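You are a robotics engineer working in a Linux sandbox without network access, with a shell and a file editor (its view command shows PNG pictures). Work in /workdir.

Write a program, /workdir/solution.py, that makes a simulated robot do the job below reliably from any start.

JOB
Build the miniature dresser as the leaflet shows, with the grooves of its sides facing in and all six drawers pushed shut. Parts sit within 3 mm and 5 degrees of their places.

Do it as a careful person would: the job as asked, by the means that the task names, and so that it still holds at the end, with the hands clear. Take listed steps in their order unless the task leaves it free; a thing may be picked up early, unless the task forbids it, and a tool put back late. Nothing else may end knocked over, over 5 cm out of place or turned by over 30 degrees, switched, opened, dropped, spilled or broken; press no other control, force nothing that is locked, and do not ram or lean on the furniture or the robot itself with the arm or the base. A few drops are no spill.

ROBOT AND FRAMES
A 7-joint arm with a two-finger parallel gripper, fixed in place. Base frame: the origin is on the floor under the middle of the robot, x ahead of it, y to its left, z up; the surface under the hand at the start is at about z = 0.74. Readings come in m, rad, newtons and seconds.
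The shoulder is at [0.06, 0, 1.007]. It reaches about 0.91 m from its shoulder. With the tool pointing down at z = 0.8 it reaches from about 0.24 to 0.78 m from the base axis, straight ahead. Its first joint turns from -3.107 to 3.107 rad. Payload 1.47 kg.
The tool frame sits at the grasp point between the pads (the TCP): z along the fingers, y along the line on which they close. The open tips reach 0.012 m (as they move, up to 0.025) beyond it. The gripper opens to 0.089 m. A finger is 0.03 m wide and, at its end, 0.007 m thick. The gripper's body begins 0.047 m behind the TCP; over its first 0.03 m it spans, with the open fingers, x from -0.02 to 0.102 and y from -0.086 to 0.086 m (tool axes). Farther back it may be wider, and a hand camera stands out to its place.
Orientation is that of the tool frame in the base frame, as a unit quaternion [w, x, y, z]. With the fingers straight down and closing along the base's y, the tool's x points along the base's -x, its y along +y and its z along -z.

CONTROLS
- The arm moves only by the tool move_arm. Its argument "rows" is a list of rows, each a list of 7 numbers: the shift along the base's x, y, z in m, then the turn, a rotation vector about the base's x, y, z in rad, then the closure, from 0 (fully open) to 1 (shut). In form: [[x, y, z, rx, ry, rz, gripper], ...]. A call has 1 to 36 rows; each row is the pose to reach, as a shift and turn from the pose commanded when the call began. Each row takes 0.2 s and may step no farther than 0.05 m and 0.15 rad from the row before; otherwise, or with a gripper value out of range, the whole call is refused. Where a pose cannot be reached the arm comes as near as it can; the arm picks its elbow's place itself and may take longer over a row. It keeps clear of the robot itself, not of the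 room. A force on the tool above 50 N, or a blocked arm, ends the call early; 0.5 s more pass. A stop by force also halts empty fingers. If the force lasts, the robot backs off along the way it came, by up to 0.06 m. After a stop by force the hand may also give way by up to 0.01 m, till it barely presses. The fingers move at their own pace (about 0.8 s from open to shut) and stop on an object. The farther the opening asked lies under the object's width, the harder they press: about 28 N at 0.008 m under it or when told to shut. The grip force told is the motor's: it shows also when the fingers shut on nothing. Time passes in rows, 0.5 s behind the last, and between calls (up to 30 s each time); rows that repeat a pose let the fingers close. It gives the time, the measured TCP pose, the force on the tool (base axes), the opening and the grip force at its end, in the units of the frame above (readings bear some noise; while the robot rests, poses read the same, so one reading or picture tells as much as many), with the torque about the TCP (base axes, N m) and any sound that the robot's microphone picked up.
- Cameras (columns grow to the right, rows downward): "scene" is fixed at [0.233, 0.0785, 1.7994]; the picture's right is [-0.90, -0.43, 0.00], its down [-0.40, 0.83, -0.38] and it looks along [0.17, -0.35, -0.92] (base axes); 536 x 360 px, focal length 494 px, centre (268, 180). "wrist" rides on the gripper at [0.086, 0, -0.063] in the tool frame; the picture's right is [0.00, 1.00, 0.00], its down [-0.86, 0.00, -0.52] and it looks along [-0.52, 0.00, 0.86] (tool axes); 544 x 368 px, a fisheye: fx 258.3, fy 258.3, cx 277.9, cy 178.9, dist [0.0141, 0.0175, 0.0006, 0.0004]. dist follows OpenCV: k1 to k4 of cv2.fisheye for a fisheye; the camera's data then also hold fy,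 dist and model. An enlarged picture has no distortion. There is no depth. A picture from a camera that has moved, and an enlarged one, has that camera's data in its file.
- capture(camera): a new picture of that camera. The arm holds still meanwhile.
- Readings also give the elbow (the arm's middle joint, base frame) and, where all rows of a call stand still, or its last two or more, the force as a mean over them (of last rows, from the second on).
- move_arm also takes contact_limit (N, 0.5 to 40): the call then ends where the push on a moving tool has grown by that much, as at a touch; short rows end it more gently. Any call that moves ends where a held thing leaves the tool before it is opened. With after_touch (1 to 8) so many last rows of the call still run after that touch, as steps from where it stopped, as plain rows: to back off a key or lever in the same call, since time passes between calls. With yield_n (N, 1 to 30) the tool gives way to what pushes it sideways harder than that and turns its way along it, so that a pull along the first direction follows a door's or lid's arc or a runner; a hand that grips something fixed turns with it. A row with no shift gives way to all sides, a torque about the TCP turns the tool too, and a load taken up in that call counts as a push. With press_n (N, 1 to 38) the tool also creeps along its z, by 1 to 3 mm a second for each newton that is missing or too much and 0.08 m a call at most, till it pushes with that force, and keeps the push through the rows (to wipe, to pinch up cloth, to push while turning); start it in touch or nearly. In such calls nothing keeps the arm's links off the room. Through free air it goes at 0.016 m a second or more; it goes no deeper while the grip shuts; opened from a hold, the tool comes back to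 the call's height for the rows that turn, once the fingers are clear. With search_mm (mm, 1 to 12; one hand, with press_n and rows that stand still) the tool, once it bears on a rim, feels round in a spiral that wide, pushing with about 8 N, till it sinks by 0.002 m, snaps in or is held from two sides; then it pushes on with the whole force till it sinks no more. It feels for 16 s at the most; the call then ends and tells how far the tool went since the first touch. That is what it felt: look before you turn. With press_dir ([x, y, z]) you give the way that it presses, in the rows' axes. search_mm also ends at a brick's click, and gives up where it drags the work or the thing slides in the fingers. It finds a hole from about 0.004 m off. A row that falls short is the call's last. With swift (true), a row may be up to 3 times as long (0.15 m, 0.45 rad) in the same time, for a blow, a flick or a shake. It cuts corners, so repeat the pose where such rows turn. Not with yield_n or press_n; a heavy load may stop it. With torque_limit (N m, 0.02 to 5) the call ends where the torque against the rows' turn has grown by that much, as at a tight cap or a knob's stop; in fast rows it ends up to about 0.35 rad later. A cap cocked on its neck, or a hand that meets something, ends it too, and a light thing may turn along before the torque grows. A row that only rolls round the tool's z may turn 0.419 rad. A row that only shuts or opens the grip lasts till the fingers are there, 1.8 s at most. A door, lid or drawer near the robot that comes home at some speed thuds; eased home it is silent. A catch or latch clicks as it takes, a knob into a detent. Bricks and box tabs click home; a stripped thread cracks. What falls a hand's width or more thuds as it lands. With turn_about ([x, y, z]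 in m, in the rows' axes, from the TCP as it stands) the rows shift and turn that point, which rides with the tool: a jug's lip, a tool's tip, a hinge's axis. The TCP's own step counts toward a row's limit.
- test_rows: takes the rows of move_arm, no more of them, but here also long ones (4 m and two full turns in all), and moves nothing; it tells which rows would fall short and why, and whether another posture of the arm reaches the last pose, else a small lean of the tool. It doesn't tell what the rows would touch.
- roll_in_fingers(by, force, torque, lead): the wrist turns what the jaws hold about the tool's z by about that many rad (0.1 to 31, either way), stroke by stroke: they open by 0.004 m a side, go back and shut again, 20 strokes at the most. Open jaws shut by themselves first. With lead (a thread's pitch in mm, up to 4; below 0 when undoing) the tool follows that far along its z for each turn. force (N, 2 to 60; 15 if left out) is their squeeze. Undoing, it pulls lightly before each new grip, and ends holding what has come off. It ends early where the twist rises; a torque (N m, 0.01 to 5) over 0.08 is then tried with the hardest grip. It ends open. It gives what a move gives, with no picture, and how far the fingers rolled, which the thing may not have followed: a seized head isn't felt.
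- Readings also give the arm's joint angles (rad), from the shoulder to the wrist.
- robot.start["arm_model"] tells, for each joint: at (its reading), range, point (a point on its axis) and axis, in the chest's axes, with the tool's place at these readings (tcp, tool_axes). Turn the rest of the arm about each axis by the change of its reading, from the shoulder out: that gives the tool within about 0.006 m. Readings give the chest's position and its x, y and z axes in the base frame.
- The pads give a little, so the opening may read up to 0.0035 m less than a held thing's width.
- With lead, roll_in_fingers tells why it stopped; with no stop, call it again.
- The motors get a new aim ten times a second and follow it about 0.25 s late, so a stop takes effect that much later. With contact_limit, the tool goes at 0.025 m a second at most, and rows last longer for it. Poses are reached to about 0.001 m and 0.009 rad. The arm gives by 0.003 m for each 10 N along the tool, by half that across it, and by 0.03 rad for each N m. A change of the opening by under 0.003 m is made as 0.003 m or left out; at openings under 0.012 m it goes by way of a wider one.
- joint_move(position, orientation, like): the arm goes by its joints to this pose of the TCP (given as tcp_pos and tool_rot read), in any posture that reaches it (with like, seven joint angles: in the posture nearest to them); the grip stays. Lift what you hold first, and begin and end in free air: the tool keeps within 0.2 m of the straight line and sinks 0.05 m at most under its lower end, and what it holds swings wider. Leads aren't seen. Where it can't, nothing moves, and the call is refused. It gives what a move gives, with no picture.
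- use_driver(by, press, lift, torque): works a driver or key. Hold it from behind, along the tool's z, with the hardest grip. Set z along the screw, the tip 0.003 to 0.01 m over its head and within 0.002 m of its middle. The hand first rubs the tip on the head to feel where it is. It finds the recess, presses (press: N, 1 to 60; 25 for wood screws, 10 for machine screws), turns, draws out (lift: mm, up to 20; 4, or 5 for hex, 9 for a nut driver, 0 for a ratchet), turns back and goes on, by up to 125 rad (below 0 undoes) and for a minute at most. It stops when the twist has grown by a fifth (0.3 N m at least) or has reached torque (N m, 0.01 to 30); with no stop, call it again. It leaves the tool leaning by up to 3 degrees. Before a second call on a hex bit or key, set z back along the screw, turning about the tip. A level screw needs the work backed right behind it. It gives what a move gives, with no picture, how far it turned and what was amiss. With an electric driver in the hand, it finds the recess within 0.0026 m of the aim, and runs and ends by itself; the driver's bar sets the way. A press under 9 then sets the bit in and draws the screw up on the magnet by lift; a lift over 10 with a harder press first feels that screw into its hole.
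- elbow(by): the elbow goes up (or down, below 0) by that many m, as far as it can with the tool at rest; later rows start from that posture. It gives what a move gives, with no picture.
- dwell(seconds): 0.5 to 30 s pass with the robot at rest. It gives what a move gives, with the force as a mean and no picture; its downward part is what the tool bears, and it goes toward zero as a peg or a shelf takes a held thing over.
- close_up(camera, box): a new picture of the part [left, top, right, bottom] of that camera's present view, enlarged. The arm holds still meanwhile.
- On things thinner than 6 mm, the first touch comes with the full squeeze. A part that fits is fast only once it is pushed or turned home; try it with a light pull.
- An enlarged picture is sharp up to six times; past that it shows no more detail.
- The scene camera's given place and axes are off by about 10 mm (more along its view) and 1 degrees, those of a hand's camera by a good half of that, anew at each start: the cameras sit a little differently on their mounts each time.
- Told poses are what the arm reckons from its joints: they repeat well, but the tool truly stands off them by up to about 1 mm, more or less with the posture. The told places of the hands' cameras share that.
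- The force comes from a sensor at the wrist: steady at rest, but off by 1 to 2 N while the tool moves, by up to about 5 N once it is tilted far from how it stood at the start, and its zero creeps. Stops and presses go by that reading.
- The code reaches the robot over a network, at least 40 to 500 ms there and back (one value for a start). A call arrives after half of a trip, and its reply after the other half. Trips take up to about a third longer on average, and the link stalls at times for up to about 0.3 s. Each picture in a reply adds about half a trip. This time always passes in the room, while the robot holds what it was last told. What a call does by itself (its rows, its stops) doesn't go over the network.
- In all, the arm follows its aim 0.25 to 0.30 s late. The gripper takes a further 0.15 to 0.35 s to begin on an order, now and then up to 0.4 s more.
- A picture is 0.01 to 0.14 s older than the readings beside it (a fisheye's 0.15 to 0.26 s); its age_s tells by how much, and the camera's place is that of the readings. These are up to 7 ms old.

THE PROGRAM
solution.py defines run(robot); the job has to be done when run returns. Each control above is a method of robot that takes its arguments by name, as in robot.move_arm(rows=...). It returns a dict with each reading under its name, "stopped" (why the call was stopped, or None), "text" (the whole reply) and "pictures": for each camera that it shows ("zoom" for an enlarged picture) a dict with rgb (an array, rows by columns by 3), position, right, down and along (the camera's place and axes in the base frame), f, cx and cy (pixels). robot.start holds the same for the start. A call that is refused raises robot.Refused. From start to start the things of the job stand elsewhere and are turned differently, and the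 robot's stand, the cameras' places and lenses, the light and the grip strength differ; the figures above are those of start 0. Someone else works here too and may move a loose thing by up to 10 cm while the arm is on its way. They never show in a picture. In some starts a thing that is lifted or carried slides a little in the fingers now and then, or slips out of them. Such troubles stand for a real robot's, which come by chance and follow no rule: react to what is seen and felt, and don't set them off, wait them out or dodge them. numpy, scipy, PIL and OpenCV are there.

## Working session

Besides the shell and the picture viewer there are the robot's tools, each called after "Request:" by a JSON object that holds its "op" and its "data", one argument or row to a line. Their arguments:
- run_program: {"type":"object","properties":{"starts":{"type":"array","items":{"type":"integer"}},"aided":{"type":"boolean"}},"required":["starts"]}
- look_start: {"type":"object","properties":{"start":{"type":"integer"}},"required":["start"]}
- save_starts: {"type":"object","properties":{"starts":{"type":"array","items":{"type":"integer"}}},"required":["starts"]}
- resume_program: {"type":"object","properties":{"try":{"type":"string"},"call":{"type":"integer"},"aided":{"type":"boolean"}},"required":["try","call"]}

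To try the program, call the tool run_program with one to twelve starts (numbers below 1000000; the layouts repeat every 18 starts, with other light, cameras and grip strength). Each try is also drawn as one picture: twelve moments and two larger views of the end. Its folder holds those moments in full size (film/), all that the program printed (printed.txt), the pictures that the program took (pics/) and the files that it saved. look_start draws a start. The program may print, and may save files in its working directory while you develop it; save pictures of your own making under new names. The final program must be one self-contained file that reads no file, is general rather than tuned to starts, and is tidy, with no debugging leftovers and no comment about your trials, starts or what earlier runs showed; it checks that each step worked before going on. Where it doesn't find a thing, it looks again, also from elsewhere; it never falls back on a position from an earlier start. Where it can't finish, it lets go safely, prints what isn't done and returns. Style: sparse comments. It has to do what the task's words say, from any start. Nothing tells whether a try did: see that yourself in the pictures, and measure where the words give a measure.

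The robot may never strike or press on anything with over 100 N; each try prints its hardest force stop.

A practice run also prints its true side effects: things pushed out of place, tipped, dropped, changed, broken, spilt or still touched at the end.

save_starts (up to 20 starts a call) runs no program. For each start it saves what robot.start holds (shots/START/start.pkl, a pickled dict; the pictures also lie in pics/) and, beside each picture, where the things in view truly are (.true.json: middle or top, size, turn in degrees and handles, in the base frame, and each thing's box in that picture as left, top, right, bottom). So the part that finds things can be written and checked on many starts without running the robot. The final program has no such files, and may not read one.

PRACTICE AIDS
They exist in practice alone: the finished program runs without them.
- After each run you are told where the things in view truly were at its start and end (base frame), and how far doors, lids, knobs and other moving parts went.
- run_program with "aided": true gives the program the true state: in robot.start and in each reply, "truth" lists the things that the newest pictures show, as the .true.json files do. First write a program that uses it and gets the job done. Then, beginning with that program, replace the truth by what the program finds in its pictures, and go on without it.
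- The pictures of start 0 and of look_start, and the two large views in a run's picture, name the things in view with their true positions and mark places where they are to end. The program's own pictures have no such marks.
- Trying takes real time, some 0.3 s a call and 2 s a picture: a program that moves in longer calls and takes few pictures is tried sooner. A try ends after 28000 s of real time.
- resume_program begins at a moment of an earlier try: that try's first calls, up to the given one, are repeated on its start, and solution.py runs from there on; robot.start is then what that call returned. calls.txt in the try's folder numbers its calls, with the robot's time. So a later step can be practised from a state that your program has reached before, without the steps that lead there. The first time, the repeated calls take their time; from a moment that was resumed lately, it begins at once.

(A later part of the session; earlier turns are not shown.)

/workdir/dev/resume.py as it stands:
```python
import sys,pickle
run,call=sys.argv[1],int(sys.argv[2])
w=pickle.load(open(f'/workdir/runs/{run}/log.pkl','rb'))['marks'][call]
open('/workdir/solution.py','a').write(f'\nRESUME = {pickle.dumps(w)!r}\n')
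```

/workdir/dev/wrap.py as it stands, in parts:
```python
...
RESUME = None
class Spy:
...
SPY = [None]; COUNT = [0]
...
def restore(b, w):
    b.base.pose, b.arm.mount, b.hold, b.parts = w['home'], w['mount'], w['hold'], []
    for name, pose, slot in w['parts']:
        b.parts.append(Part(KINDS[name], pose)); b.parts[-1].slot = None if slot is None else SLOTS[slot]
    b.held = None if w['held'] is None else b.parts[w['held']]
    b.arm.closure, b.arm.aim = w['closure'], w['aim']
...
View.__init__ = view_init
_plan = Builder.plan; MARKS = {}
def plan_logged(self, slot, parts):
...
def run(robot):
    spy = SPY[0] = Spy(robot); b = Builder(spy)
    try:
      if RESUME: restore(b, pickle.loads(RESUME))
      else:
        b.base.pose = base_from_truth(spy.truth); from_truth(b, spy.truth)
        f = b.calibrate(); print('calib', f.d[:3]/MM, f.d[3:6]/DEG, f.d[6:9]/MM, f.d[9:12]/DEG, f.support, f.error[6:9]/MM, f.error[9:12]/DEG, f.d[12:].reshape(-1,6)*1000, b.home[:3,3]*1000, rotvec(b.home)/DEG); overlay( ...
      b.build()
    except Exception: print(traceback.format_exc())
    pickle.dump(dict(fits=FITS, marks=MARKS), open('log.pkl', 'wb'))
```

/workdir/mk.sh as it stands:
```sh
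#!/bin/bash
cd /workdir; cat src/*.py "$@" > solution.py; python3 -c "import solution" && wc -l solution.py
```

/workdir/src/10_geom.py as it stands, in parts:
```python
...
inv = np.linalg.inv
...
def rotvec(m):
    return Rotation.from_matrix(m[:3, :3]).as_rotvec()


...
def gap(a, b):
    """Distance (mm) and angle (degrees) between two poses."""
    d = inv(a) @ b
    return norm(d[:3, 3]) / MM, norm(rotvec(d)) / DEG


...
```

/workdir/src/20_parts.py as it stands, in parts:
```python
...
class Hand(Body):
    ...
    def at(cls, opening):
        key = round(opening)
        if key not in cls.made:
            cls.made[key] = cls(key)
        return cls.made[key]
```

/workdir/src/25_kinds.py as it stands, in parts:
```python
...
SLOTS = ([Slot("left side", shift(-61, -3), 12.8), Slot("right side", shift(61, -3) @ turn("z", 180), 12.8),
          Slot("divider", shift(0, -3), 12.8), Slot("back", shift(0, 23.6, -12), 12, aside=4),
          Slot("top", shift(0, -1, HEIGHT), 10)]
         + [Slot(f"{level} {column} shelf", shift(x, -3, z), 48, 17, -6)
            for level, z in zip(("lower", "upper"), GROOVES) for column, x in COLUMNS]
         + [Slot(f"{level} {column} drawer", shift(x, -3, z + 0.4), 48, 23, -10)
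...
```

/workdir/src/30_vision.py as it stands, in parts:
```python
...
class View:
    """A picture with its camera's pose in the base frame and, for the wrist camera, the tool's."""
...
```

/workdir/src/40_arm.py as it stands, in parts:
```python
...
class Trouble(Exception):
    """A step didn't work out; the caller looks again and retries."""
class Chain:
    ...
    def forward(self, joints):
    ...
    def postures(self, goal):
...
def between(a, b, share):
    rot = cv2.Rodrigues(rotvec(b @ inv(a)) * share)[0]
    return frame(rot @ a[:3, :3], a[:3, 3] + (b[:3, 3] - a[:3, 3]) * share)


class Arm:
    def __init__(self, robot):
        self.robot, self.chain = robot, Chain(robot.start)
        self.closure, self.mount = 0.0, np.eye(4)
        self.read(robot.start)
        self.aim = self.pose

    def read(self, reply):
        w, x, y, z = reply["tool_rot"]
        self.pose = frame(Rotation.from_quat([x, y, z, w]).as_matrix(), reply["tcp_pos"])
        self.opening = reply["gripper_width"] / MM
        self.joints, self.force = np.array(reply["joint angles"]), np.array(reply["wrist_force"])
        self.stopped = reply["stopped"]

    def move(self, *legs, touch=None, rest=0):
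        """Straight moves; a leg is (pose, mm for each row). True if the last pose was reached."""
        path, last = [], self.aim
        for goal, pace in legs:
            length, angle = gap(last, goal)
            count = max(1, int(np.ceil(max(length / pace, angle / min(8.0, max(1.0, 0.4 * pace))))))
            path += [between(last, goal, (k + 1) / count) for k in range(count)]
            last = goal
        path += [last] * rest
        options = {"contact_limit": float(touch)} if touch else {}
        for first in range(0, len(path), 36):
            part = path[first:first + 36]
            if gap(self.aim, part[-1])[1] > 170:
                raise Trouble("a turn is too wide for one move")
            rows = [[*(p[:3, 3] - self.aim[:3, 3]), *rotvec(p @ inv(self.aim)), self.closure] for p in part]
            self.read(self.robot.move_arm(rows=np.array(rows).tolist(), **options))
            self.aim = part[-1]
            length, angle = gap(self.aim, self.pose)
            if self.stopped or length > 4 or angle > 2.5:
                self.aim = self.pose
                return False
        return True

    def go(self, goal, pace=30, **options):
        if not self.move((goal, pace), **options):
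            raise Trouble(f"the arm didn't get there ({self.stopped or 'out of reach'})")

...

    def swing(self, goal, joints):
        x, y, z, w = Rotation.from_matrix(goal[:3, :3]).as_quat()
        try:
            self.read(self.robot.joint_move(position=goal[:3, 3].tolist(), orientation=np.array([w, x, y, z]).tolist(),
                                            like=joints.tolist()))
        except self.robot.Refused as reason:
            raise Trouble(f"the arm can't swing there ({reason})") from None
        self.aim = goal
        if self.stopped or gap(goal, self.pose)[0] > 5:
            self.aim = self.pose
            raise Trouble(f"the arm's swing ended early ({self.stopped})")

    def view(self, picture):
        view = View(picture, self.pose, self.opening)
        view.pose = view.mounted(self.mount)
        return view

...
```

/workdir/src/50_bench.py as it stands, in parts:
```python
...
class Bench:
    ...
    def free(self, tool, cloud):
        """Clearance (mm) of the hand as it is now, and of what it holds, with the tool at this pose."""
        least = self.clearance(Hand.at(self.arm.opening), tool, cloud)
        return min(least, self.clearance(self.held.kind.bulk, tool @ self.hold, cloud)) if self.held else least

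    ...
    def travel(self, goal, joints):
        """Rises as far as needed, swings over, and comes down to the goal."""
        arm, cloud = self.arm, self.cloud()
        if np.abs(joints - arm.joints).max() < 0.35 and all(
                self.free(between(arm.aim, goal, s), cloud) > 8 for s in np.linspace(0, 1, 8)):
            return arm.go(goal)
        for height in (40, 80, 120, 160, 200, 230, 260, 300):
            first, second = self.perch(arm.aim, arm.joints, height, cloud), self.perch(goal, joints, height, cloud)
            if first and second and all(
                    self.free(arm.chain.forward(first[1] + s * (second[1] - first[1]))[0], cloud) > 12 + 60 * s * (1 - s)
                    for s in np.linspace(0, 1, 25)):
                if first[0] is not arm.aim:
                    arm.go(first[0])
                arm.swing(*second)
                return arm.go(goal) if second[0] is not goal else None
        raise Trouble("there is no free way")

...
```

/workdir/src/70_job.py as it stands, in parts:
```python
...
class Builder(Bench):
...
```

Request:
{"op": "run_program", "data": {
  "starts": [3],
  "aided": true
}}

```text
start 3: the program ran to its end; ended at 149 s after 108 calls; force stops 0; side effects: mc back is still touched; picture: runs/009_start3/film.png
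truly, at the start (base frame, m): dresser side middle [0.117, 0.612, 0.805], turned -45.0 degrees; dresser divider middle [0.071, 0.658, 0.805], turned -45.0 degrees; dresser side middle [0.025, 0.704, 0.805], turned 135.0 degrees; dresser back middle [0.094, 0.758, 0.8], turned -45.0 degrees; dresser top middle [0.026, 0.556, 0.762], turned -45.0 degrees; gallery rail middle [-0.074, 0.682, 0.763], turned -45.0 degrees; drawer shelf middle [0.244, 0.336, 0.76], turned -45.0 degrees; drawer shelf middle [0.301, 0.279, 0.76], turned -45.0 degrees; drawer shelf middle [0.357, 0.223, 0.76], turned -45.0 degrees; drawer shelf middle [0.414, 0.166, 0.76], turned -45.0 degrees; miniature drawer middle [0.378, 0.476, 0.762], turned 28.0 degrees; miniature drawer middle [0.142, 0.395, 0.762], turned -156.0 degrees; miniature drawer middle [0.459, 0.387, 0.762], turned 20.0 degrees; miniature drawer middle [0.216, 0.256, 0.76], turned 33.0 degrees; miniature drawer middle [0.397, 0.326, 0.762], turned -45.0 degrees; miniature drawer middle [0.546, 0.238, 0.762], turned -20.0 degrees
truly, at the end (base frame, m): dresser side middle [0.215, 0.585, 0.813], turned -45.0 degrees; dresser divider middle [0.258, 0.542, 0.813], turned -45.0 degrees; dresser back middle [0.089, 0.712, 0.979], turned -45.0 degrees; dresser top middle [0.026, 0.556, 0.762], turned -45.0 degrees; gallery rail middle [-0.074, 0.682, 0.763], turned -45.0 degrees; drawer shelf middle [0.301, 0.279, 0.76], turned -45.0 degrees; drawer shelf middle [0.414, 0.166, 0.76], turned -45.0 degrees; miniature drawer middle [0.378, 0.476, 0.762], turned 28.0 degrees; miniature drawer middle [0.142, 0.395, 0.762], turned -156.0 degrees; miniature drawer middle [0.216, 0.256, 0.76], turned 33.0 degrees; miniature drawer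 middle [0.546, 0.238, 0.762], turned -20.0 degrees; dresser plinth middle [0.26, 0.544, 0.759], turned -45.0 degrees; dresser board middle [0.216, 0.499, 0.75], turned -45.0 degrees; dresser leaflet middle [0.43, 0.695, 0.873], turned -43.0 degrees
.2   0.48  0.02  1.74 -0.01  0.93 -1.12] 
   ended [-0.15  0.55 -0.52] [-0.1 -0.1  1.4] None
  [92] move_arm rows=1 lim=None t=125.9 p=[257.  542.4 848.6] F=[-0.1 -0.3  0.2] w=56.4 q=[ 1.2   0.48  0.02  1.74 -0.01  0.93 -1.12] 
  [93] move_arm rows=8 lim=None t=128.2 p=[257.7 542.4 909. ] F=[-0.2  0.1 -0.2] w=56.4 q=[ 1.19  0.41  0.04  1.67 -0.02  1.07 -1.12] 
  fit 26 @95 divider: d=[-0.38  0.78 -0.2 ][-0.05 -0.14  0.12] err=[0.09 0.05 0.17][0.07 0.08 0.12] sup=0.75 n=502 0.14s
== back
  mark 95
  [96] move_arm rows=1 lim=None t=130.9 p=[257.6 542.  928.7] F=[-0.4 -0.7  0.2] w=56.4 q=[ 1.19  0.39  0.04  1.64 -0.02  1.12 -1.12] 
  [97] joint_move rows=0 lim=None t=135.5 p=[122.8 721.2 929.4] F=[-0.2  0.2  0.4] w=56.4 q=[1.44 0.85 0.   0.95 0.14 1.17 2.18] 
  [98] move_arm rows=1 lim=None t=136.4 p=[123.  721.1 909.5] F=[-0.1 -0.3  0.3] w=56.4 q=[1.44 0.86 0.01 0.99 0.14 1.12 2.17] 
  [99] move_arm rows=1 lim=None t=137.8 p=[122.9 720.8 908.5] F=[0.1 0.1 0.2] w=22.4 q=[1.44 0.86 0.01 1.   0.14 1.12 2.17] 
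  fit 27 @101 back: d=[-0.51 -1.44  0.13][ 1.43 -0.29 -0.19] err=[1.   0.09 0.76][0.1  0.56 0.1 ] sup=0.69 n=252 0.09s
  [102] move_arm rows=11 lim=6.0 t=142.3 p=[113.8 731.  850.8] F=[-0.2  0.   0.7] w=22.4 q=[1.47 0.93 0.   1.04 0.13 0.98 2.18] 
  [103] move_arm rows=1 lim=None t=143.8 p=[114.2 730.3 850.1] F=[-0.1  0.   0.1] w=4.0 q=[1.47 0.93 0.   1.05 0.13 0.98 2.18] 
  [104] move_arm rows=5 lim=None t=145.4 p=[113.6 730.9 875.9] F=[-0.5 -0.3 -0.1] w=4.0 q=[1.47 0.91 0.   1.01 0.13 1.04 2.19] 
  fit 28 @106 back held: d=[ 0.1   0.06 -0.7 ][-0.07 -0.03  0.02] err=[0.81 0.09 0.79][0.2  0.37 0.16] sup=0.63 n=131 0.03s
  [107] move_arm rows=6 lim=None t=149.0 p=[ 110.6  684.4 1028.7] F=[-0.3 -0.2  0. ] w=4.0 q=[1.46 0.64 0.   1.03 0.12 1.29 2.21] 
Traceback (most recent call last):
  File "solution.py", line 1026, in run
    b.build()
    ~~~~~~~^^
  File "solution.py", line 943, in build
    self.install(slot, pick.grasp)
    ~~~~~~~~~~~~^^^^^^^^^^^^^^^^^^
  File "solution.py", line 897, in install
    self.travel(self.put(slot, slot.stroke + 8, slot.aside), self.way_in(slot, grasp)[0])
    ~~~~~~~~~~~^^^^^^^^^^^^^^^^^^^^^^^^^^^^^^^^^^^^^^^^^^^^^^^^^^^^^^^^^^^^^^^^^^^^^^^^^^
  File "solution.py", line 682, in travel
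    arm.swing(*second)
    ~~~~~~~~~^^^^^^^^^
  File "solution.py", line 588, in swing
    raise Trouble(f"the arm can't swing there ({reason})") from None
<run_path>.Trouble: the arm can't swing there (it found no way there; nothing moved)
```

```bash
cd /workdir; grep -v "^  \[" runs/009_start3/printed.txt | cut -c1-200 | head -50; cat > tmp/e.py <<'E'
def run(robot):
    spy = SPY[0] = Spy(robot)
    print(robot.start.keys())
    b = Builder(spy); restore(b, pickle.loads(RESUME)); b.arm.aim=b.arm.pose; b.arm.closure=1.0
    home=b.home
    slot=SLOTS[3]
    for g in (6,1,5,0):
        goal=home@slot.at(130,4)@slot.kind.grasps[g].pose
        qs=b.arm.chain.postures(goal); print(g,goal[:3,3],qs)
        for q in qs:
            try: b.arm.swing(goal,q); print('ok')
            except Trouble as t: print(t)
E
./mk.sh dev/wrap.py tmp/e.py; python3 dev/resume.py 009_start3 95
```

```text
  fit 1 @3 base: d=[1.49 0.51 1.32][-0.09 -0.55 -0.56] err=[0.08 0.08 0.25][0.59 0.35 0.07] sup=0.91 n=432 0.13s
  fit 2 @6 base: d=[-0.76 -1.85 -1.99][-0.62  0.09  0.19] err=[0.16 0.2  0.3 ][0.27 0.19 0.13] sup=0.94 n=405 0.11s
  fit 3 @9 base: d=[-2.59 -1.22  0.92][-0.2   0.17 -0.13] err=[0.08 0.09 0.25][0.55 0.35 0.09] sup=0.92 n=414 0.10s
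  fit 4 @12 base: d=[-3.17  0.29 -1.82][0.   0.53 0.1 ] err=[0.15 0.2  0.3 ][0.27 0.19 0.13] sup=0.94 n=403 0.10s
  fit 5 @15 base: d=[-2.8   2.17  1.2 ][ 0.04  0.52 -0.11] err=[0.08 0.08 0.25][0.59 0.36 0.07] sup=0.85 n=425 0.10s
calib [ 0.21  1.22 -0.53] [-0.02  0.03  0.33] [-1.72  0.26  0.29] [ 0.37 -0.43 -0.27] 0.907268074623536 [0.31 0.35 0.43] [0.12 0.12 0.33] [[ 0.03 -0.01  0.07 -0.04  0.02  0.1 ]
 [ 0.01  0.02  0.02  0.04  0.06 -0.1 ]
 [-0.05 -0.09  0.07  0.11 -0.02  0.  ]
 [ 0.02  0.11 -0.22 -0.14 -0.07  0.01]
 [-0.02 -0.03  0.06  0.05 -0.02 -0.03]] [259.4  543.22 768.89] [ -0.     0.04 -45.18]
== left side
  mark 15
  fit 6 @19 side: d=[-0.4  -0.81 -0.17][-0.07 -0.07 -0.21] err=[0.1  0.04 0.18][0.06 0.09 0.16] sup=0.77 n=280 0.13s
  fit 7 @24 side held: d=[-0.18 -0.24 -0.19][-0.13  0.74  0.03] err=[0.21 0.05 0.14][0.09 0.17 0.31] sup=0.73 n=244 0.09s
  fit 8 @29 side held: d=[0.26 0.12 0.17][-0.04 -0.08 -0.06] err=[0.26 0.06 0.18][0.12 0.2  0.34] sup=0.77 n=220 0.08s
  fit 9 @29 base: d=[-0.12  0.01 -0.08][-0. -0. -0.] err=[0.22 0.14 0.41][0.1  0.1  0.18] sup=0.91 n=120 0.03s
  fit 10 @32 side held: d=[-0.51 -0.28  0.23][0.01 0.1  0.04] err=[0.21 0.05 0.15][0.11 0.19 0.34] sup=0.75 n=242 0.09s
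  fit 11 @32 base: d=[ 0.12 -0.16 -0.1 ][-0.   -0.01 -0.01] err=[0.22 0.14 0.4 ][0.1  0.1  0.18] sup=0.91 n=112 0.03s
   ended [-0.15  0.27 -0.59] [ 0.3 -0.3  1.1] None
  fit 12 @41 side: d=[ 0.31  0.21 -0.36][-0.02  0.02  0.26] err=[0.15 0.05 0.2 ][0.07 0.24 0.18] sup=0.72 n=256 0.13s
== right side
  mark 41
  fit 13 @45 side: d=[-0.58 -0.58  0.52][-0.08 -0.15 -0.17] err=[0.07 0.06 0.24][0.08 0.07 0.1 ] sup=0.73 n=454 0.15s
  fit 14 @50 side held: d=[-0.51  0.17  0.46][-0.09  0.2   0.21] err=[0.16 0.04 0.14][0.08 0.12 0.15] sup=0.72 n=438 0.11s
  fit 15 @55 side held: d=[-0.14 -0.21  0.23][ 0.08  0.08 -0.12] err=[0.2  0.05 0.16][0.09 0.14 0.19] sup=0.66 n=391 0.08s
  fit 16 @55 base+: d=[-0.22 -0.5   0.12][-0.   -0.   -0.01] err=[0.24 0.11 0.39][0.1  0.1  0.18] sup=0.91 n=107 0.03s
  fit 17 @58 side held: d=[ 0.01 -0.11  0.06][-0.05  0.19  0.04] err=[0.18 0.05 0.14][0.1  0.13 0.19] sup=0.66 n=396 0.08s
  fit 18 @58 base+: d=[-0.2  -0.36  0.08][-0. -0.  0.] err=[0.22 0.11 0.37][0.1  0.1  0.17] sup=0.94 n=103 0.03s
   ended [ 0.23 -0.12 -0.49] [-0.1 -0.4  1.4] None
  fit 19 @67 side: d=[ 0.07  0.41 -0.22][-0.1  -0.06 -0.11] err=[0.08 0.06 0.23][0.08 0.07 0.11] sup=0.67 n=435 0.11s
== divider
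  mark 67
  fit 20 @73 divider: d=[-0.41 -0.69  0.28][-0.07 -0.14 -0.18] err=[0.09 0.05 0.17][0.07 0.07 0.12] sup=0.76 n=484 0.16s
  fit 21 @78 divider held: d=[-0.39  0.11  0.18][-0.02  0.25  0.07] err=[0.19 0.05 0.15][0.09 0.17 0.23] sup=0.71 n=387 0.09s
  fit 22 @83 divider held: d=[ 0.21 -0.22 -0.16][-0.01  0.11  0.02] err=[0.19 0.06 0.15][0.12 0.2  0.28] sup=0.68 n=383 0.07s
  fit 23 @83 base+: d=[-0.08  0.46 -0.09][-0.05 -0.03 -0.  ] err=[0.17 0.09 0.13][0.06 0.07 0.07] sup=0.76 n=311 0.10s
  fit 24 @86 divider held: d=[0.19 0.1  0.5 ][ 0.03 -0.11  0.01] err=[0.24 0.06 0.18][0.12 0.22 0.28] sup=0.65 n=366 0.08s
  fit 25 @86 base+: d=[-0.14  0.54 -0.3 ][-0.05 -0.04 -0.02] err=[0.15 0.09 0.11][0.06 0.06 0.06] sup=0.76 n=343 0.09s
   ended [-0.15  0.55 -0.52] [-0.1 -0.1  1.4] None
  fit 26 @95 divider: d=[-0.38  0.78 -0.2 ][-0.05 -0.14  0.12] err=[0.09 0.05 0.17][0.07 0.08 0.12] sup=0.75 n=502 0.14s
== back
  mark 95
  fit 27 @101 back: d=[-0.51 -1.44  0.13][ 1.43 -0.29 -0.19] err=[1.   0.09 0.76][0.1  0.56 0.1 ] sup=0.69 n=252 0.09s
  fit 28 @106 back held: d=[ 0.1   0.06 -0.7 ][-0.07 -0.03  0.02] err=[0.81 0.09 0.79][0.2  0.37 0.16] sup=0.63 n=131 0.03s
Traceback (most recent call last):
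  File "solution.py", line 1026, in run
    b.build()
    ~~~~~~~^^
  File "solution.py", line 943, in build
    self.install(slot, pick.grasp)
1040 solution.py
```

Request:
{"op": "resume_program", "data": {
  "try": "009_start3",
  "call": 107,
  "aided": true
}}

```text
start 3: the program ran to its end; ended at 159 s after 4 calls; force stops 0; side effects: mc back is still touched; picture: runs/010_start3/film.png
truly, at the start (base frame, m): dresser side middle [0.117, 0.612, 0.805], turned -45.0 degrees; dresser divider middle [0.071, 0.658, 0.805], turned -45.0 degrees; dresser side middle [0.025, 0.704, 0.805], turned 135.0 degrees; dresser back middle [0.094, 0.758, 0.8], turned -45.0 degrees; dresser top middle [0.026, 0.556, 0.762], turned -45.0 degrees; gallery rail middle [-0.074, 0.682, 0.763], turned -45.0 degrees; drawer shelf middle [0.244, 0.336, 0.76], turned -45.0 degrees; drawer shelf middle [0.301, 0.279, 0.76], turned -45.0 degrees; drawer shelf middle [0.357, 0.223, 0.76], turned -45.0 degrees; drawer shelf middle [0.414, 0.166, 0.76], turned -45.0 degrees; miniature drawer middle [0.378, 0.476, 0.762], turned 28.0 degrees; miniature drawer middle [0.142, 0.395, 0.762], turned -156.0 degrees; miniature drawer middle [0.459, 0.387, 0.762], turned 20.0 degrees; miniature drawer middle [0.216, 0.256, 0.76], turned 33.0 degrees; miniature drawer middle [0.397, 0.326, 0.762], turned -45.0 degrees; miniature drawer middle [0.546, 0.238, 0.762], turned -20.0 degrees
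truly, at the end (base frame, m): dresser side middle [0.215, 0.585, 0.813], turned -45.0 degrees; dresser divider middle [0.258, 0.542, 0.813], turned -45.0 degrees; dresser side middle [0.301, 0.498, 0.813], turned 135.0 degrees; dresser back middle [0.241, 0.601, 0.932], turned -45.0 degrees; dresser top middle [0.026, 0.556, 0.762], turned -45.0 degrees; gallery rail middle [-0.074, 0.682, 0.763], turned -45.0 degrees; drawer shelf middle [0.244, 0.336, 0.76], turned -45.0 degrees; drawer shelf middle [0.301, 0.279, 0.76], turned -45.0 degrees; drawer shelf middle [0.357, 0.223, 0.76], turned -45.0 degrees; drawer shelf middle [0.414, 0.166, 0.76], turned -45.0 degrees; miniature drawer middle [0.378, 0.476, 0.762], turned 28.0 degrees; miniature drawer middle [0.142, 0.395, 0.762], turned -156.0 degrees; miniature drawer middle [0.459, 0.387, 0.762], turned 20.0 degrees; miniature drawer middle [0.216, 0.256, 0.76], turned 33.0 degrees; miniature drawer middle [0.397, 0.326, 0.762], turned -45.0 degrees; dresser plinth middle [0.26, 0.544, 0.759], turned -45.0 degrees
dict_keys(['stopped', 'text', 'clock', 'tcp_pos', 'tool_rot', 'wrist_force', 'ft_torque', 'gripper_width', 'gripper_force', 'joint angles', 'elbow', "joints allow a turn about the tool's z of", 'chest position', 'chest axes', 'truth', 'pictures', 'arm_model'])
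6 [0.26 0.59 0.99] [array([ 1.33,  0.64, -0.01,  1.07, -0.17,  1.54, -1.02])]
the arm can't swing there (it found no way there; nothing moved)
1 [0.26 0.58 0.99] [array([1.16, 0.43, 0.02, 1.45, 0.2 , 1.2 , 1.9 ])]
  [1] joint_move rows=0 lim=None t=150.4 p=[258.8 582.2 988.1] F=[-0.2  0.2 -0.4] w=4.0 q=[ 1.19  0.42 -0.02  1.45  0.22  1.19  1.89] 
ok
5 [0.26 0.58 0.99] [array([ 1.25,  0.51,  0.  ,  1.28,  0.  ,  1.35, -1.11])]
  [2] joint_move rows=0 lim=None t=154.6 p=[257.  584.6 988.6] F=[ 0.2 -0.5 -0.2] w=4.0 q=[ 1.22  0.51  0.04  1.28 -0.03  1.35 -1.09] 
ok
0 [0.26 0.58 0.99] [array([1.25, 0.51, 0.  , 1.28, 0.  , 1.35, 2.03])]
  [3] joint_move rows=0 lim=None t=159.1 p=[257.3 584.6 988.3] F=[-0.4 -0.5 -0.6] w=4.0 q=[ 1.26  0.52 -0.02  1.28  0.01  1.35  2.03] 
ok
```

```bash
cd /workdir; python3 - <<'E'
p='src/40_arm.py'; s=open(p).read()
i=s.index("    def move(self, *legs"); j=s.index("    def go(self")
s=s[:i]+'''    def move(self, *legs, touch=None):
        """Straight moves; a leg is (pose, mm for each row). True if the last pose was reached."""
        path, last = [], self.aim
        for goal, pace in legs:
            length, angle = gap(last, goal)
            count = max(1, int(np.ceil(max(length / pace, angle / min(8.4, max(1.0, 0.4 * pace))))))
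            path += [between(last, goal, (k + 1) / count) for k in range(count)]
            last = goal
        options = {"contact_limit": float(touch)} if touch else {}
        while path:
            part = list(itertools.takewhile(lambda p: gap(self.aim, p)[1] < 150, path[:36]))
            path = path[len(part):]
            rows = [[*(p[:3, 3] - self.aim[:3, 3]), *rotvec(p @ inv(self.aim)), self.closure] for p in part]
            self.read(self.robot.move_arm(rows=np.array(rows).tolist(), **options))
            self.aim = part[-1]
            length, angle = gap(self.aim, self.pose)
            if self.stopped or length > 5 or angle > 2.5:
                self.aim = self.pose
                return False
        return True

'''+s[j:]
i=s.index("    def swing(self"); j=s.index("    def view(self")
s=s[:i]+'''    def sweep(self, first, last):
        """The tool's poses on the direct way between two postures, a row apart at the most."""
        poses = [self.chain.forward(first + s * (last - first))[0] for s in np.linspace(0, 1, 21)]
        rows = np.cumsum([0] + [max(np.divide(gap(a, b), (40, 7.6))) for a, b in zip(poses, poses[1:])])
        shares = np.interp(np.linspace(0, rows[-1], int(rows[-1]) + 2), rows, np.linspace(0, 1, 21))
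        return [self.chain.forward(first + s * (last - first))[0] for s in shares[1:-1]]

    def repose(self, joints):
        """Takes up the posture that was planned for the present pose, if the arm has strayed from it."""
        if np.abs(joints - self.joints).max() > 0.5:
            x, y, z, w = Rotation.from_matrix(self.aim[:3, :3]).as_quat().tolist()
            try:
                self.read(self.robot.joint_move(position=self.aim[:3, 3].tolist(), orientation=[w, x, y, z],
                                                like=joints.tolist()))
            except self.robot.Refused:
                return
            if self.stopped:
                self.aim = self.pose

'''+s[j:]
open(p,'w').write(s)
p='src/50_bench.py'; s=open(p).read()
i=s.index("            if first and second and all("); j=s.index('        raise Trouble("there is no free way")')
s=s[:i]+'''            if not (first and second):
                continue
            way = [first[0], *arm.sweep(first[1], second[1]), second[0]]
            if all(self.free(pose, cloud) > 12 + 50 * s * (1 - s) for pose, s in zip(way, np.linspace(0, 1, len(way)))):
                if not arm.move((way[0], 30), *((pose, 48) for pose in way)):
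                    raise Trouble(f"the arm was stopped on its way ({arm.stopped or 'out of reach'})")
                arm.repose(second[1])
                return arm.go(goal) if second[0] is not goal else None
'''+s[j:]
s=s.replace("            return arm.go(goal)\n        for height","            return arm.go(goal)\n        for height")
open(p,'w').write(s)
p='dev/wrap.py'; s=open(p).read()
s=s.replace("_plan = Builder.plan","""_rp = Arm.repose
def repose_logged(self, joints):
    print('   planned', joints, 'off', np.abs(joints - self.joints).max().round(2)); _rp(self, joints)
Arm.repose = repose_logged
_plan = Builder.plan""")
open(p,'w').write(s)
E
./mk.sh dev/wrap.py; python3 dev/resume.py 009_start3 95
```

```text
1038 solution.py
```

Request:
{"op": "resume_program", "data": {
  "try": "009_start3",
  "call": 95,
  "aided": true
}}

```text
start 3: the program ran to its end; ended at 140 s after 5 calls; force stops 0; side effects: none; picture: runs/011_start3/film.png
truly, at the start (base frame, m): dresser side middle [0.117, 0.612, 0.805], turned -45.0 degrees; dresser divider middle [0.071, 0.658, 0.805], turned -45.0 degrees; dresser side middle [0.025, 0.704, 0.805], turned 135.0 degrees; dresser back middle [0.094, 0.758, 0.8], turned -45.0 degrees; dresser top middle [0.026, 0.556, 0.762], turned -45.0 degrees; gallery rail middle [-0.074, 0.682, 0.763], turned -45.0 degrees; drawer shelf middle [0.244, 0.336, 0.76], turned -45.0 degrees; drawer shelf middle [0.301, 0.279, 0.76], turned -45.0 degrees; drawer shelf middle [0.357, 0.223, 0.76], turned -45.0 degrees; drawer shelf middle [0.414, 0.166, 0.76], turned -45.0 degrees; miniature drawer middle [0.378, 0.476, 0.762], turned 28.0 degrees; miniature drawer middle [0.142, 0.395, 0.762], turned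 -156.0 degrees; miniature drawer middle [0.459, 0.387, 0.762], turned 20.0 degrees; miniature drawer middle [0.216, 0.256, 0.76], turned 33.0 degrees; miniature drawer middle [0.397, 0.326, 0.762], turned -45.0 degrees; miniature drawer middle [0.546, 0.238, 0.762], turned -20.0 degrees
truly, at the end (base frame, m): dresser side middle [0.215, 0.585, 0.813], turned -45.0 degrees; dresser divider middle [0.258, 0.542, 0.813], turned -45.0 degrees; dresser side middle [0.301, 0.498, 0.813], turned 135.0 degrees; dresser back middle [0.093, 0.758, 0.8], turned -45.0 degrees; dresser top middle [0.026, 0.556, 0.762], turned -45.0 degrees; gallery rail middle [-0.074, 0.682, 0.763], turned -45.0 degrees; drawer shelf middle [0.244, 0.336, 0.76], turned -45.0 degrees; drawer shelf middle [0.357, 0.223, 0.76], turned -45.0 degrees; drawer shelf middle [0.414, 0.166, 0.76], turned -45.0 degrees; miniature drawer middle [0.378, 0.476, 0.762], turned 28.0 degrees; miniature drawer middle [0.142, 0.395, 0.762], turned -156.0 degrees; miniature drawer middle [0.459, 0.387, 0.762], turned 20.0 degrees; miniature drawer middle [0.397, 0.326, 0.762], turned -45.0 degrees; miniature drawer middle [0.546, 0.238, 0.762], turned -20.0 degrees; dresser plinth middle [0.26, 0.544, 0.759], turned -45.0 degrees; dresser board middle [0.216, 0.499, 0.75], turned -45.0 degrees
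== back
  mark 0
  [1] move_arm rows=22 lim=None t=135.1 p=[152.  698.3 931.7] F=[-0.6 -0.1  0.2] w=56.4 q=[ 1.58  0.79 -0.3   1.06  0.35  1.19  1.52] 
  [2] move_arm rows=4 lim=None t=136.5 p=[122.7 721.3 929.4] F=[-0.2 -0.3 -0.3] w=56.4 q=[ 1.61  0.89 -0.35  0.93  0.43  1.22  2.07] 
   planned [1.43 0.86 0.02 0.94 0.12 1.18 2.19] off 0.37
  [3] move_arm rows=1 lim=None t=137.4 p=[122.7 720.9 910.4] F=[ 0.2 -0.5  0.7] w=56.4 q=[ 1.62  0.88 -0.34  0.98  0.44  1.16  2.06] 
  [4] move_arm rows=1 lim=None t=138.8 p=[122.7 720.7 908.8] F=[-0.3  0.  -0.2] w=22.4 q=[ 1.62  0.89 -0.34  0.98  0.44  1.16  2.06] 
Traceback (most recent call last):
  File "solution.py", line 1036, in run
    b.build()
    ~~~~~~~^^
  File "solution.py", line 948, in build
    self.take(pick)
    ~~~~~~~~~^^^^^^
  File "solution.py", line 868, in take
    self.sight(part, (3, 3, 1, 1.5, 1.5, 3))
    ~~~~~~~~~~^^^^^^^^^^^^^^^^^^^^^^^^^^^^^^
  File "solution.py", line 858, in sight
    fit = self.measure(part, [self.arm.look_at(part.corners, 3 * sigma[0] + 2)], sigma)
                              ~~~~~~~~~~~~~~~~^^^^^^^^^^^^^^^^^^^^^^^^^^^^^^^^
  File "solution.py", line 614, in look_at
    lens = View(self.robot.start["pictures"]["wrist"])
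                ~~~~~~~~~~~~~~~~~~~~~~~~~~~~^^^^^^^^^
KeyError: 'wrist'
```

```bash
cd /workdir; python3 - <<'E'
p='src/40_arm.py'; s=open(p).read()
s=s.replace('''        lens = View(self.robot.start["pictures"]["wrist"])
''','''        lens = self.lens
''')
s=s.replace('''        self.closure, self.mount = 0.0, np.eye(4)
''','''        self.closure, self.mount, self.lens = 0.0, np.eye(4), View(robot.start["pictures"]["wrist"])
''')
s=s.replace("max() > 0.5:\n            x, y, z, w","max() > 0.3:\n            x, y, z, w")
open(p,'w').write(s)
p='dev/wrap.py'; s=open(p).read()
s=s.replace("""    spy = SPY[0] = Spy(robot); b = Builder(spy)
""","""    spy = SPY[0] = Spy(robot)
    if RESUME: spy.start = {**spy.start, **spy.dwell(seconds=0.5)}; spy.start['pictures'] = spy.capture(camera='wrist')['pictures']
    b = Builder(spy)
""")
open(p,'w').write(s)
E
./mk.sh dev/wrap.py; python3 dev/resume.py 009_start3 95
```

```text
1040 solution.py
```

Request:
{"op": "resume_program", "data": {
  "try": "009_start3",
  "call": 95,
  "aided": true
}}

```text
start 3: the program ran to its end; ended at 668 s after 326 calls; force stops 0; side effects: none; picture: runs/012_start3/film.png
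truly, at the start (base frame, m): dresser side middle [0.117, 0.612, 0.805], turned -45.0 degrees; dresser divider middle [0.071, 0.658, 0.805], turned -45.0 degrees; dresser side middle [0.025, 0.704, 0.805], turned 135.0 degrees; dresser back middle [0.094, 0.758, 0.8], turned -45.0 degrees; dresser top middle [0.026, 0.556, 0.762], turned -45.0 degrees; gallery rail middle [-0.074, 0.682, 0.763], turned -45.0 degrees; drawer shelf middle [0.244, 0.336, 0.76], turned -45.0 degrees; drawer shelf middle [0.301, 0.279, 0.76], turned -45.0 degrees; drawer shelf middle [0.357, 0.223, 0.76], turned -45.0 degrees; drawer shelf middle [0.414, 0.166, 0.76], turned -45.0 degrees; miniature drawer middle [0.378, 0.476, 0.762], turned 28.0 degrees; miniature drawer middle [0.142, 0.395, 0.762], turned -156.0 degrees; miniature drawer middle [0.459, 0.387, 0.762], turned 20.0 degrees; miniature drawer middle [0.216, 0.256, 0.76], turned 33.0 degrees; miniature drawer middle [0.397, 0.326, 0.762], turned -45.0 degrees; miniature drawer middle [0.546, 0.238, 0.762], turned -20.0 degrees
truly, at the end (base frame, m): dresser side middle [0.216, 0.585, 0.813], turned -45.0 degrees; dresser divider middle [0.259, 0.542, 0.813], turned -45.0 degrees; dresser side middle [0.302, 0.499, 0.813], turned 135.0 degrees; dresser back middle [0.278, 0.562, 0.807], turned 135.0 degrees; dresser top middle [0.26, 0.544, 0.863], turned -45.0 degrees; gallery rail middle [-0.074, 0.682, 0.763], turned -45.0 degrees; drawer shelf middle [0.28, 0.52, 0.83], turned 135.0 degrees; drawer shelf middle [0.237, 0.565, 0.83], turned 135.0 degrees; miniature drawer middle [0.234, 0.562, 0.813], turned -45.0 degrees; miniature drawer middle [0.234, 0.562, 0.782], turned -45.0 degrees; miniature drawer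 middle [0.278, 0.517, 0.813], turned -45.0 degrees; miniature drawer middle [0.216, 0.256, 0.76], turned 33.0 degrees; miniature drawer middle [0.397, 0.326, 0.762], turned -45.0 degrees; miniature drawer middle [0.277, 0.517, 0.782], turned -45.0 degrees; dresser board middle [0.216, 0.499, 0.75], turned -45.0 degrees; dresser plinth middle [0.261, 0.544, 0.759], turned -45.0 degrees
[233.4 471.8 831. ] F=[-1.1 -1.2  0.8] w=51.2 q=[ 1.05  0.19  0.18  2.32 -0.37  0.4  -2.39] 
  [312] move_arm rows=8 lim=8.0 t=643.7 p=[246.5 484.5 830.8] F=[-1.1 -0.8  0.6] w=51.2 q=[ 1.04  0.24  0.18  2.26 -0.36  0.41 -2.41] 
  [313] move_arm rows=1 lim=8.0 t=644.6 p=[247.9 485.8 830.5] F=[-1.4 -0.7  0.9] w=51.2 q=[ 1.04  0.24  0.18  2.25 -0.36  0.41 -2.41] 
   ended [  0.57 -23.15  -0.35] [-1.4 -0.7  0.9] None
  [314] move_arm rows=1 lim=None t=645.8 p=[247.2 486.7 830.4] F=[-1.2 -0.4  1. ] w=59.6 q=[ 1.04  0.24  0.18  2.25 -0.36  0.41 -2.41] 
  [315] move_arm rows=4 lim=None t=647.3 p=[227.9 467.  831. ] F=[-1.3 -0.7  0.9] w=59.6 q=[ 1.05  0.18  0.19  2.35 -0.37  0.39 -2.37] 
  [316] move_arm rows=1 lim=None t=648.8 p=[228.  467.1 831.1] F=[-1.2 -0.8  1.1] w=21.6 q=[ 1.05  0.18  0.19  2.35 -0.37  0.39 -2.37] 
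  [317] move_arm rows=1 lim=None t=649.6 p=[228.4 468.9 832.1] F=[-1.5 -0.6  1.1] w=21.6 q=[ 1.05  0.18  0.19  2.33 -0.37  0.42 -2.37] 
  [318] move_arm rows=14 lim=6.0 t=653.1 p=[248.  488.5 832.5] F=[-1.3 -0.6  0.8] w=21.6 q=[ 1.03  0.25  0.19  2.23 -0.36  0.45 -2.4 ] 
   pushed [-0.58  0.19 -0.29] [-1.3 -0.6  0.8] None
  [319] move_arm rows=4 lim=None t=654.5 p=[231.  470.9 862.1] F=[-0.9 -1.   0.4] w=21.6 q=[ 1.02  0.12  0.22  2.3  -0.3   0.5  -2.43] 
  fit 70 @321 drawer: d=[ 0.   -1.12 -0.64][-1.59 -0.08 -0.03] err=[1.5  0.71 0.64][0.66 0.56 0.89] sup=0.88 n=89 0.05s
== upper left drawer
  mark 321
  [322] move_arm rows=22 lim=None t=661.1 p=[266.8 323.7 855. ] F=[-0.8 -0.2  1. ] w=21.6 q=[ 0.91 -0.17  0.09  2.62  0.06  0.58 -0.38] 
  [323] move_arm rows=18 lim=None t=665.4 p=[235.  225.9 834.8] F=[-0.8 -0.1  0.8] w=21.6 q=[ 0.61 -0.44  0.18  2.89  0.53  0.7   1.36] 
   planned [ 0.83 -0.44 -0.06  2.9   0.38  0.66  1.47] off 0.24
  [324] move_arm rows=1 lim=None t=667.1 p=[235.1 226.  834.9] F=[-0.8  0.   0.9] w=68.8 q=[ 0.61 -0.44  0.18  2.89  0.53  0.7   1.36] 
  fit 71 @326 drawer: d=[-0.42 -1.95 -0.33][ 4.23  0.21 10.55] err=[0.29 0.13 0.23][0.4  0.13 0.43] sup=0.32 n=521 0.11s
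Traceback (most recent call last):
  File "solution.py", line 1038, in run
    b.build()
    ~~~~~~~^^
  File "solution.py", line 948, in build
    self.take(pick)
    ~~~~~~~~~^^^^^^
  File "solution.py", line 868, in take
    self.sight(part, (3, 3, 1, 1.5, 1.5, 3))
    ~~~~~~~~~~^^^^^^^^^^^^^^^^^^^^^^^^^^^^^^
  File "solution.py", line 860, in sight
    raise Trouble(f"the {part.kind.name} isn't where it was")
<run_path>.Trouble: the drawer isn't where it was
```

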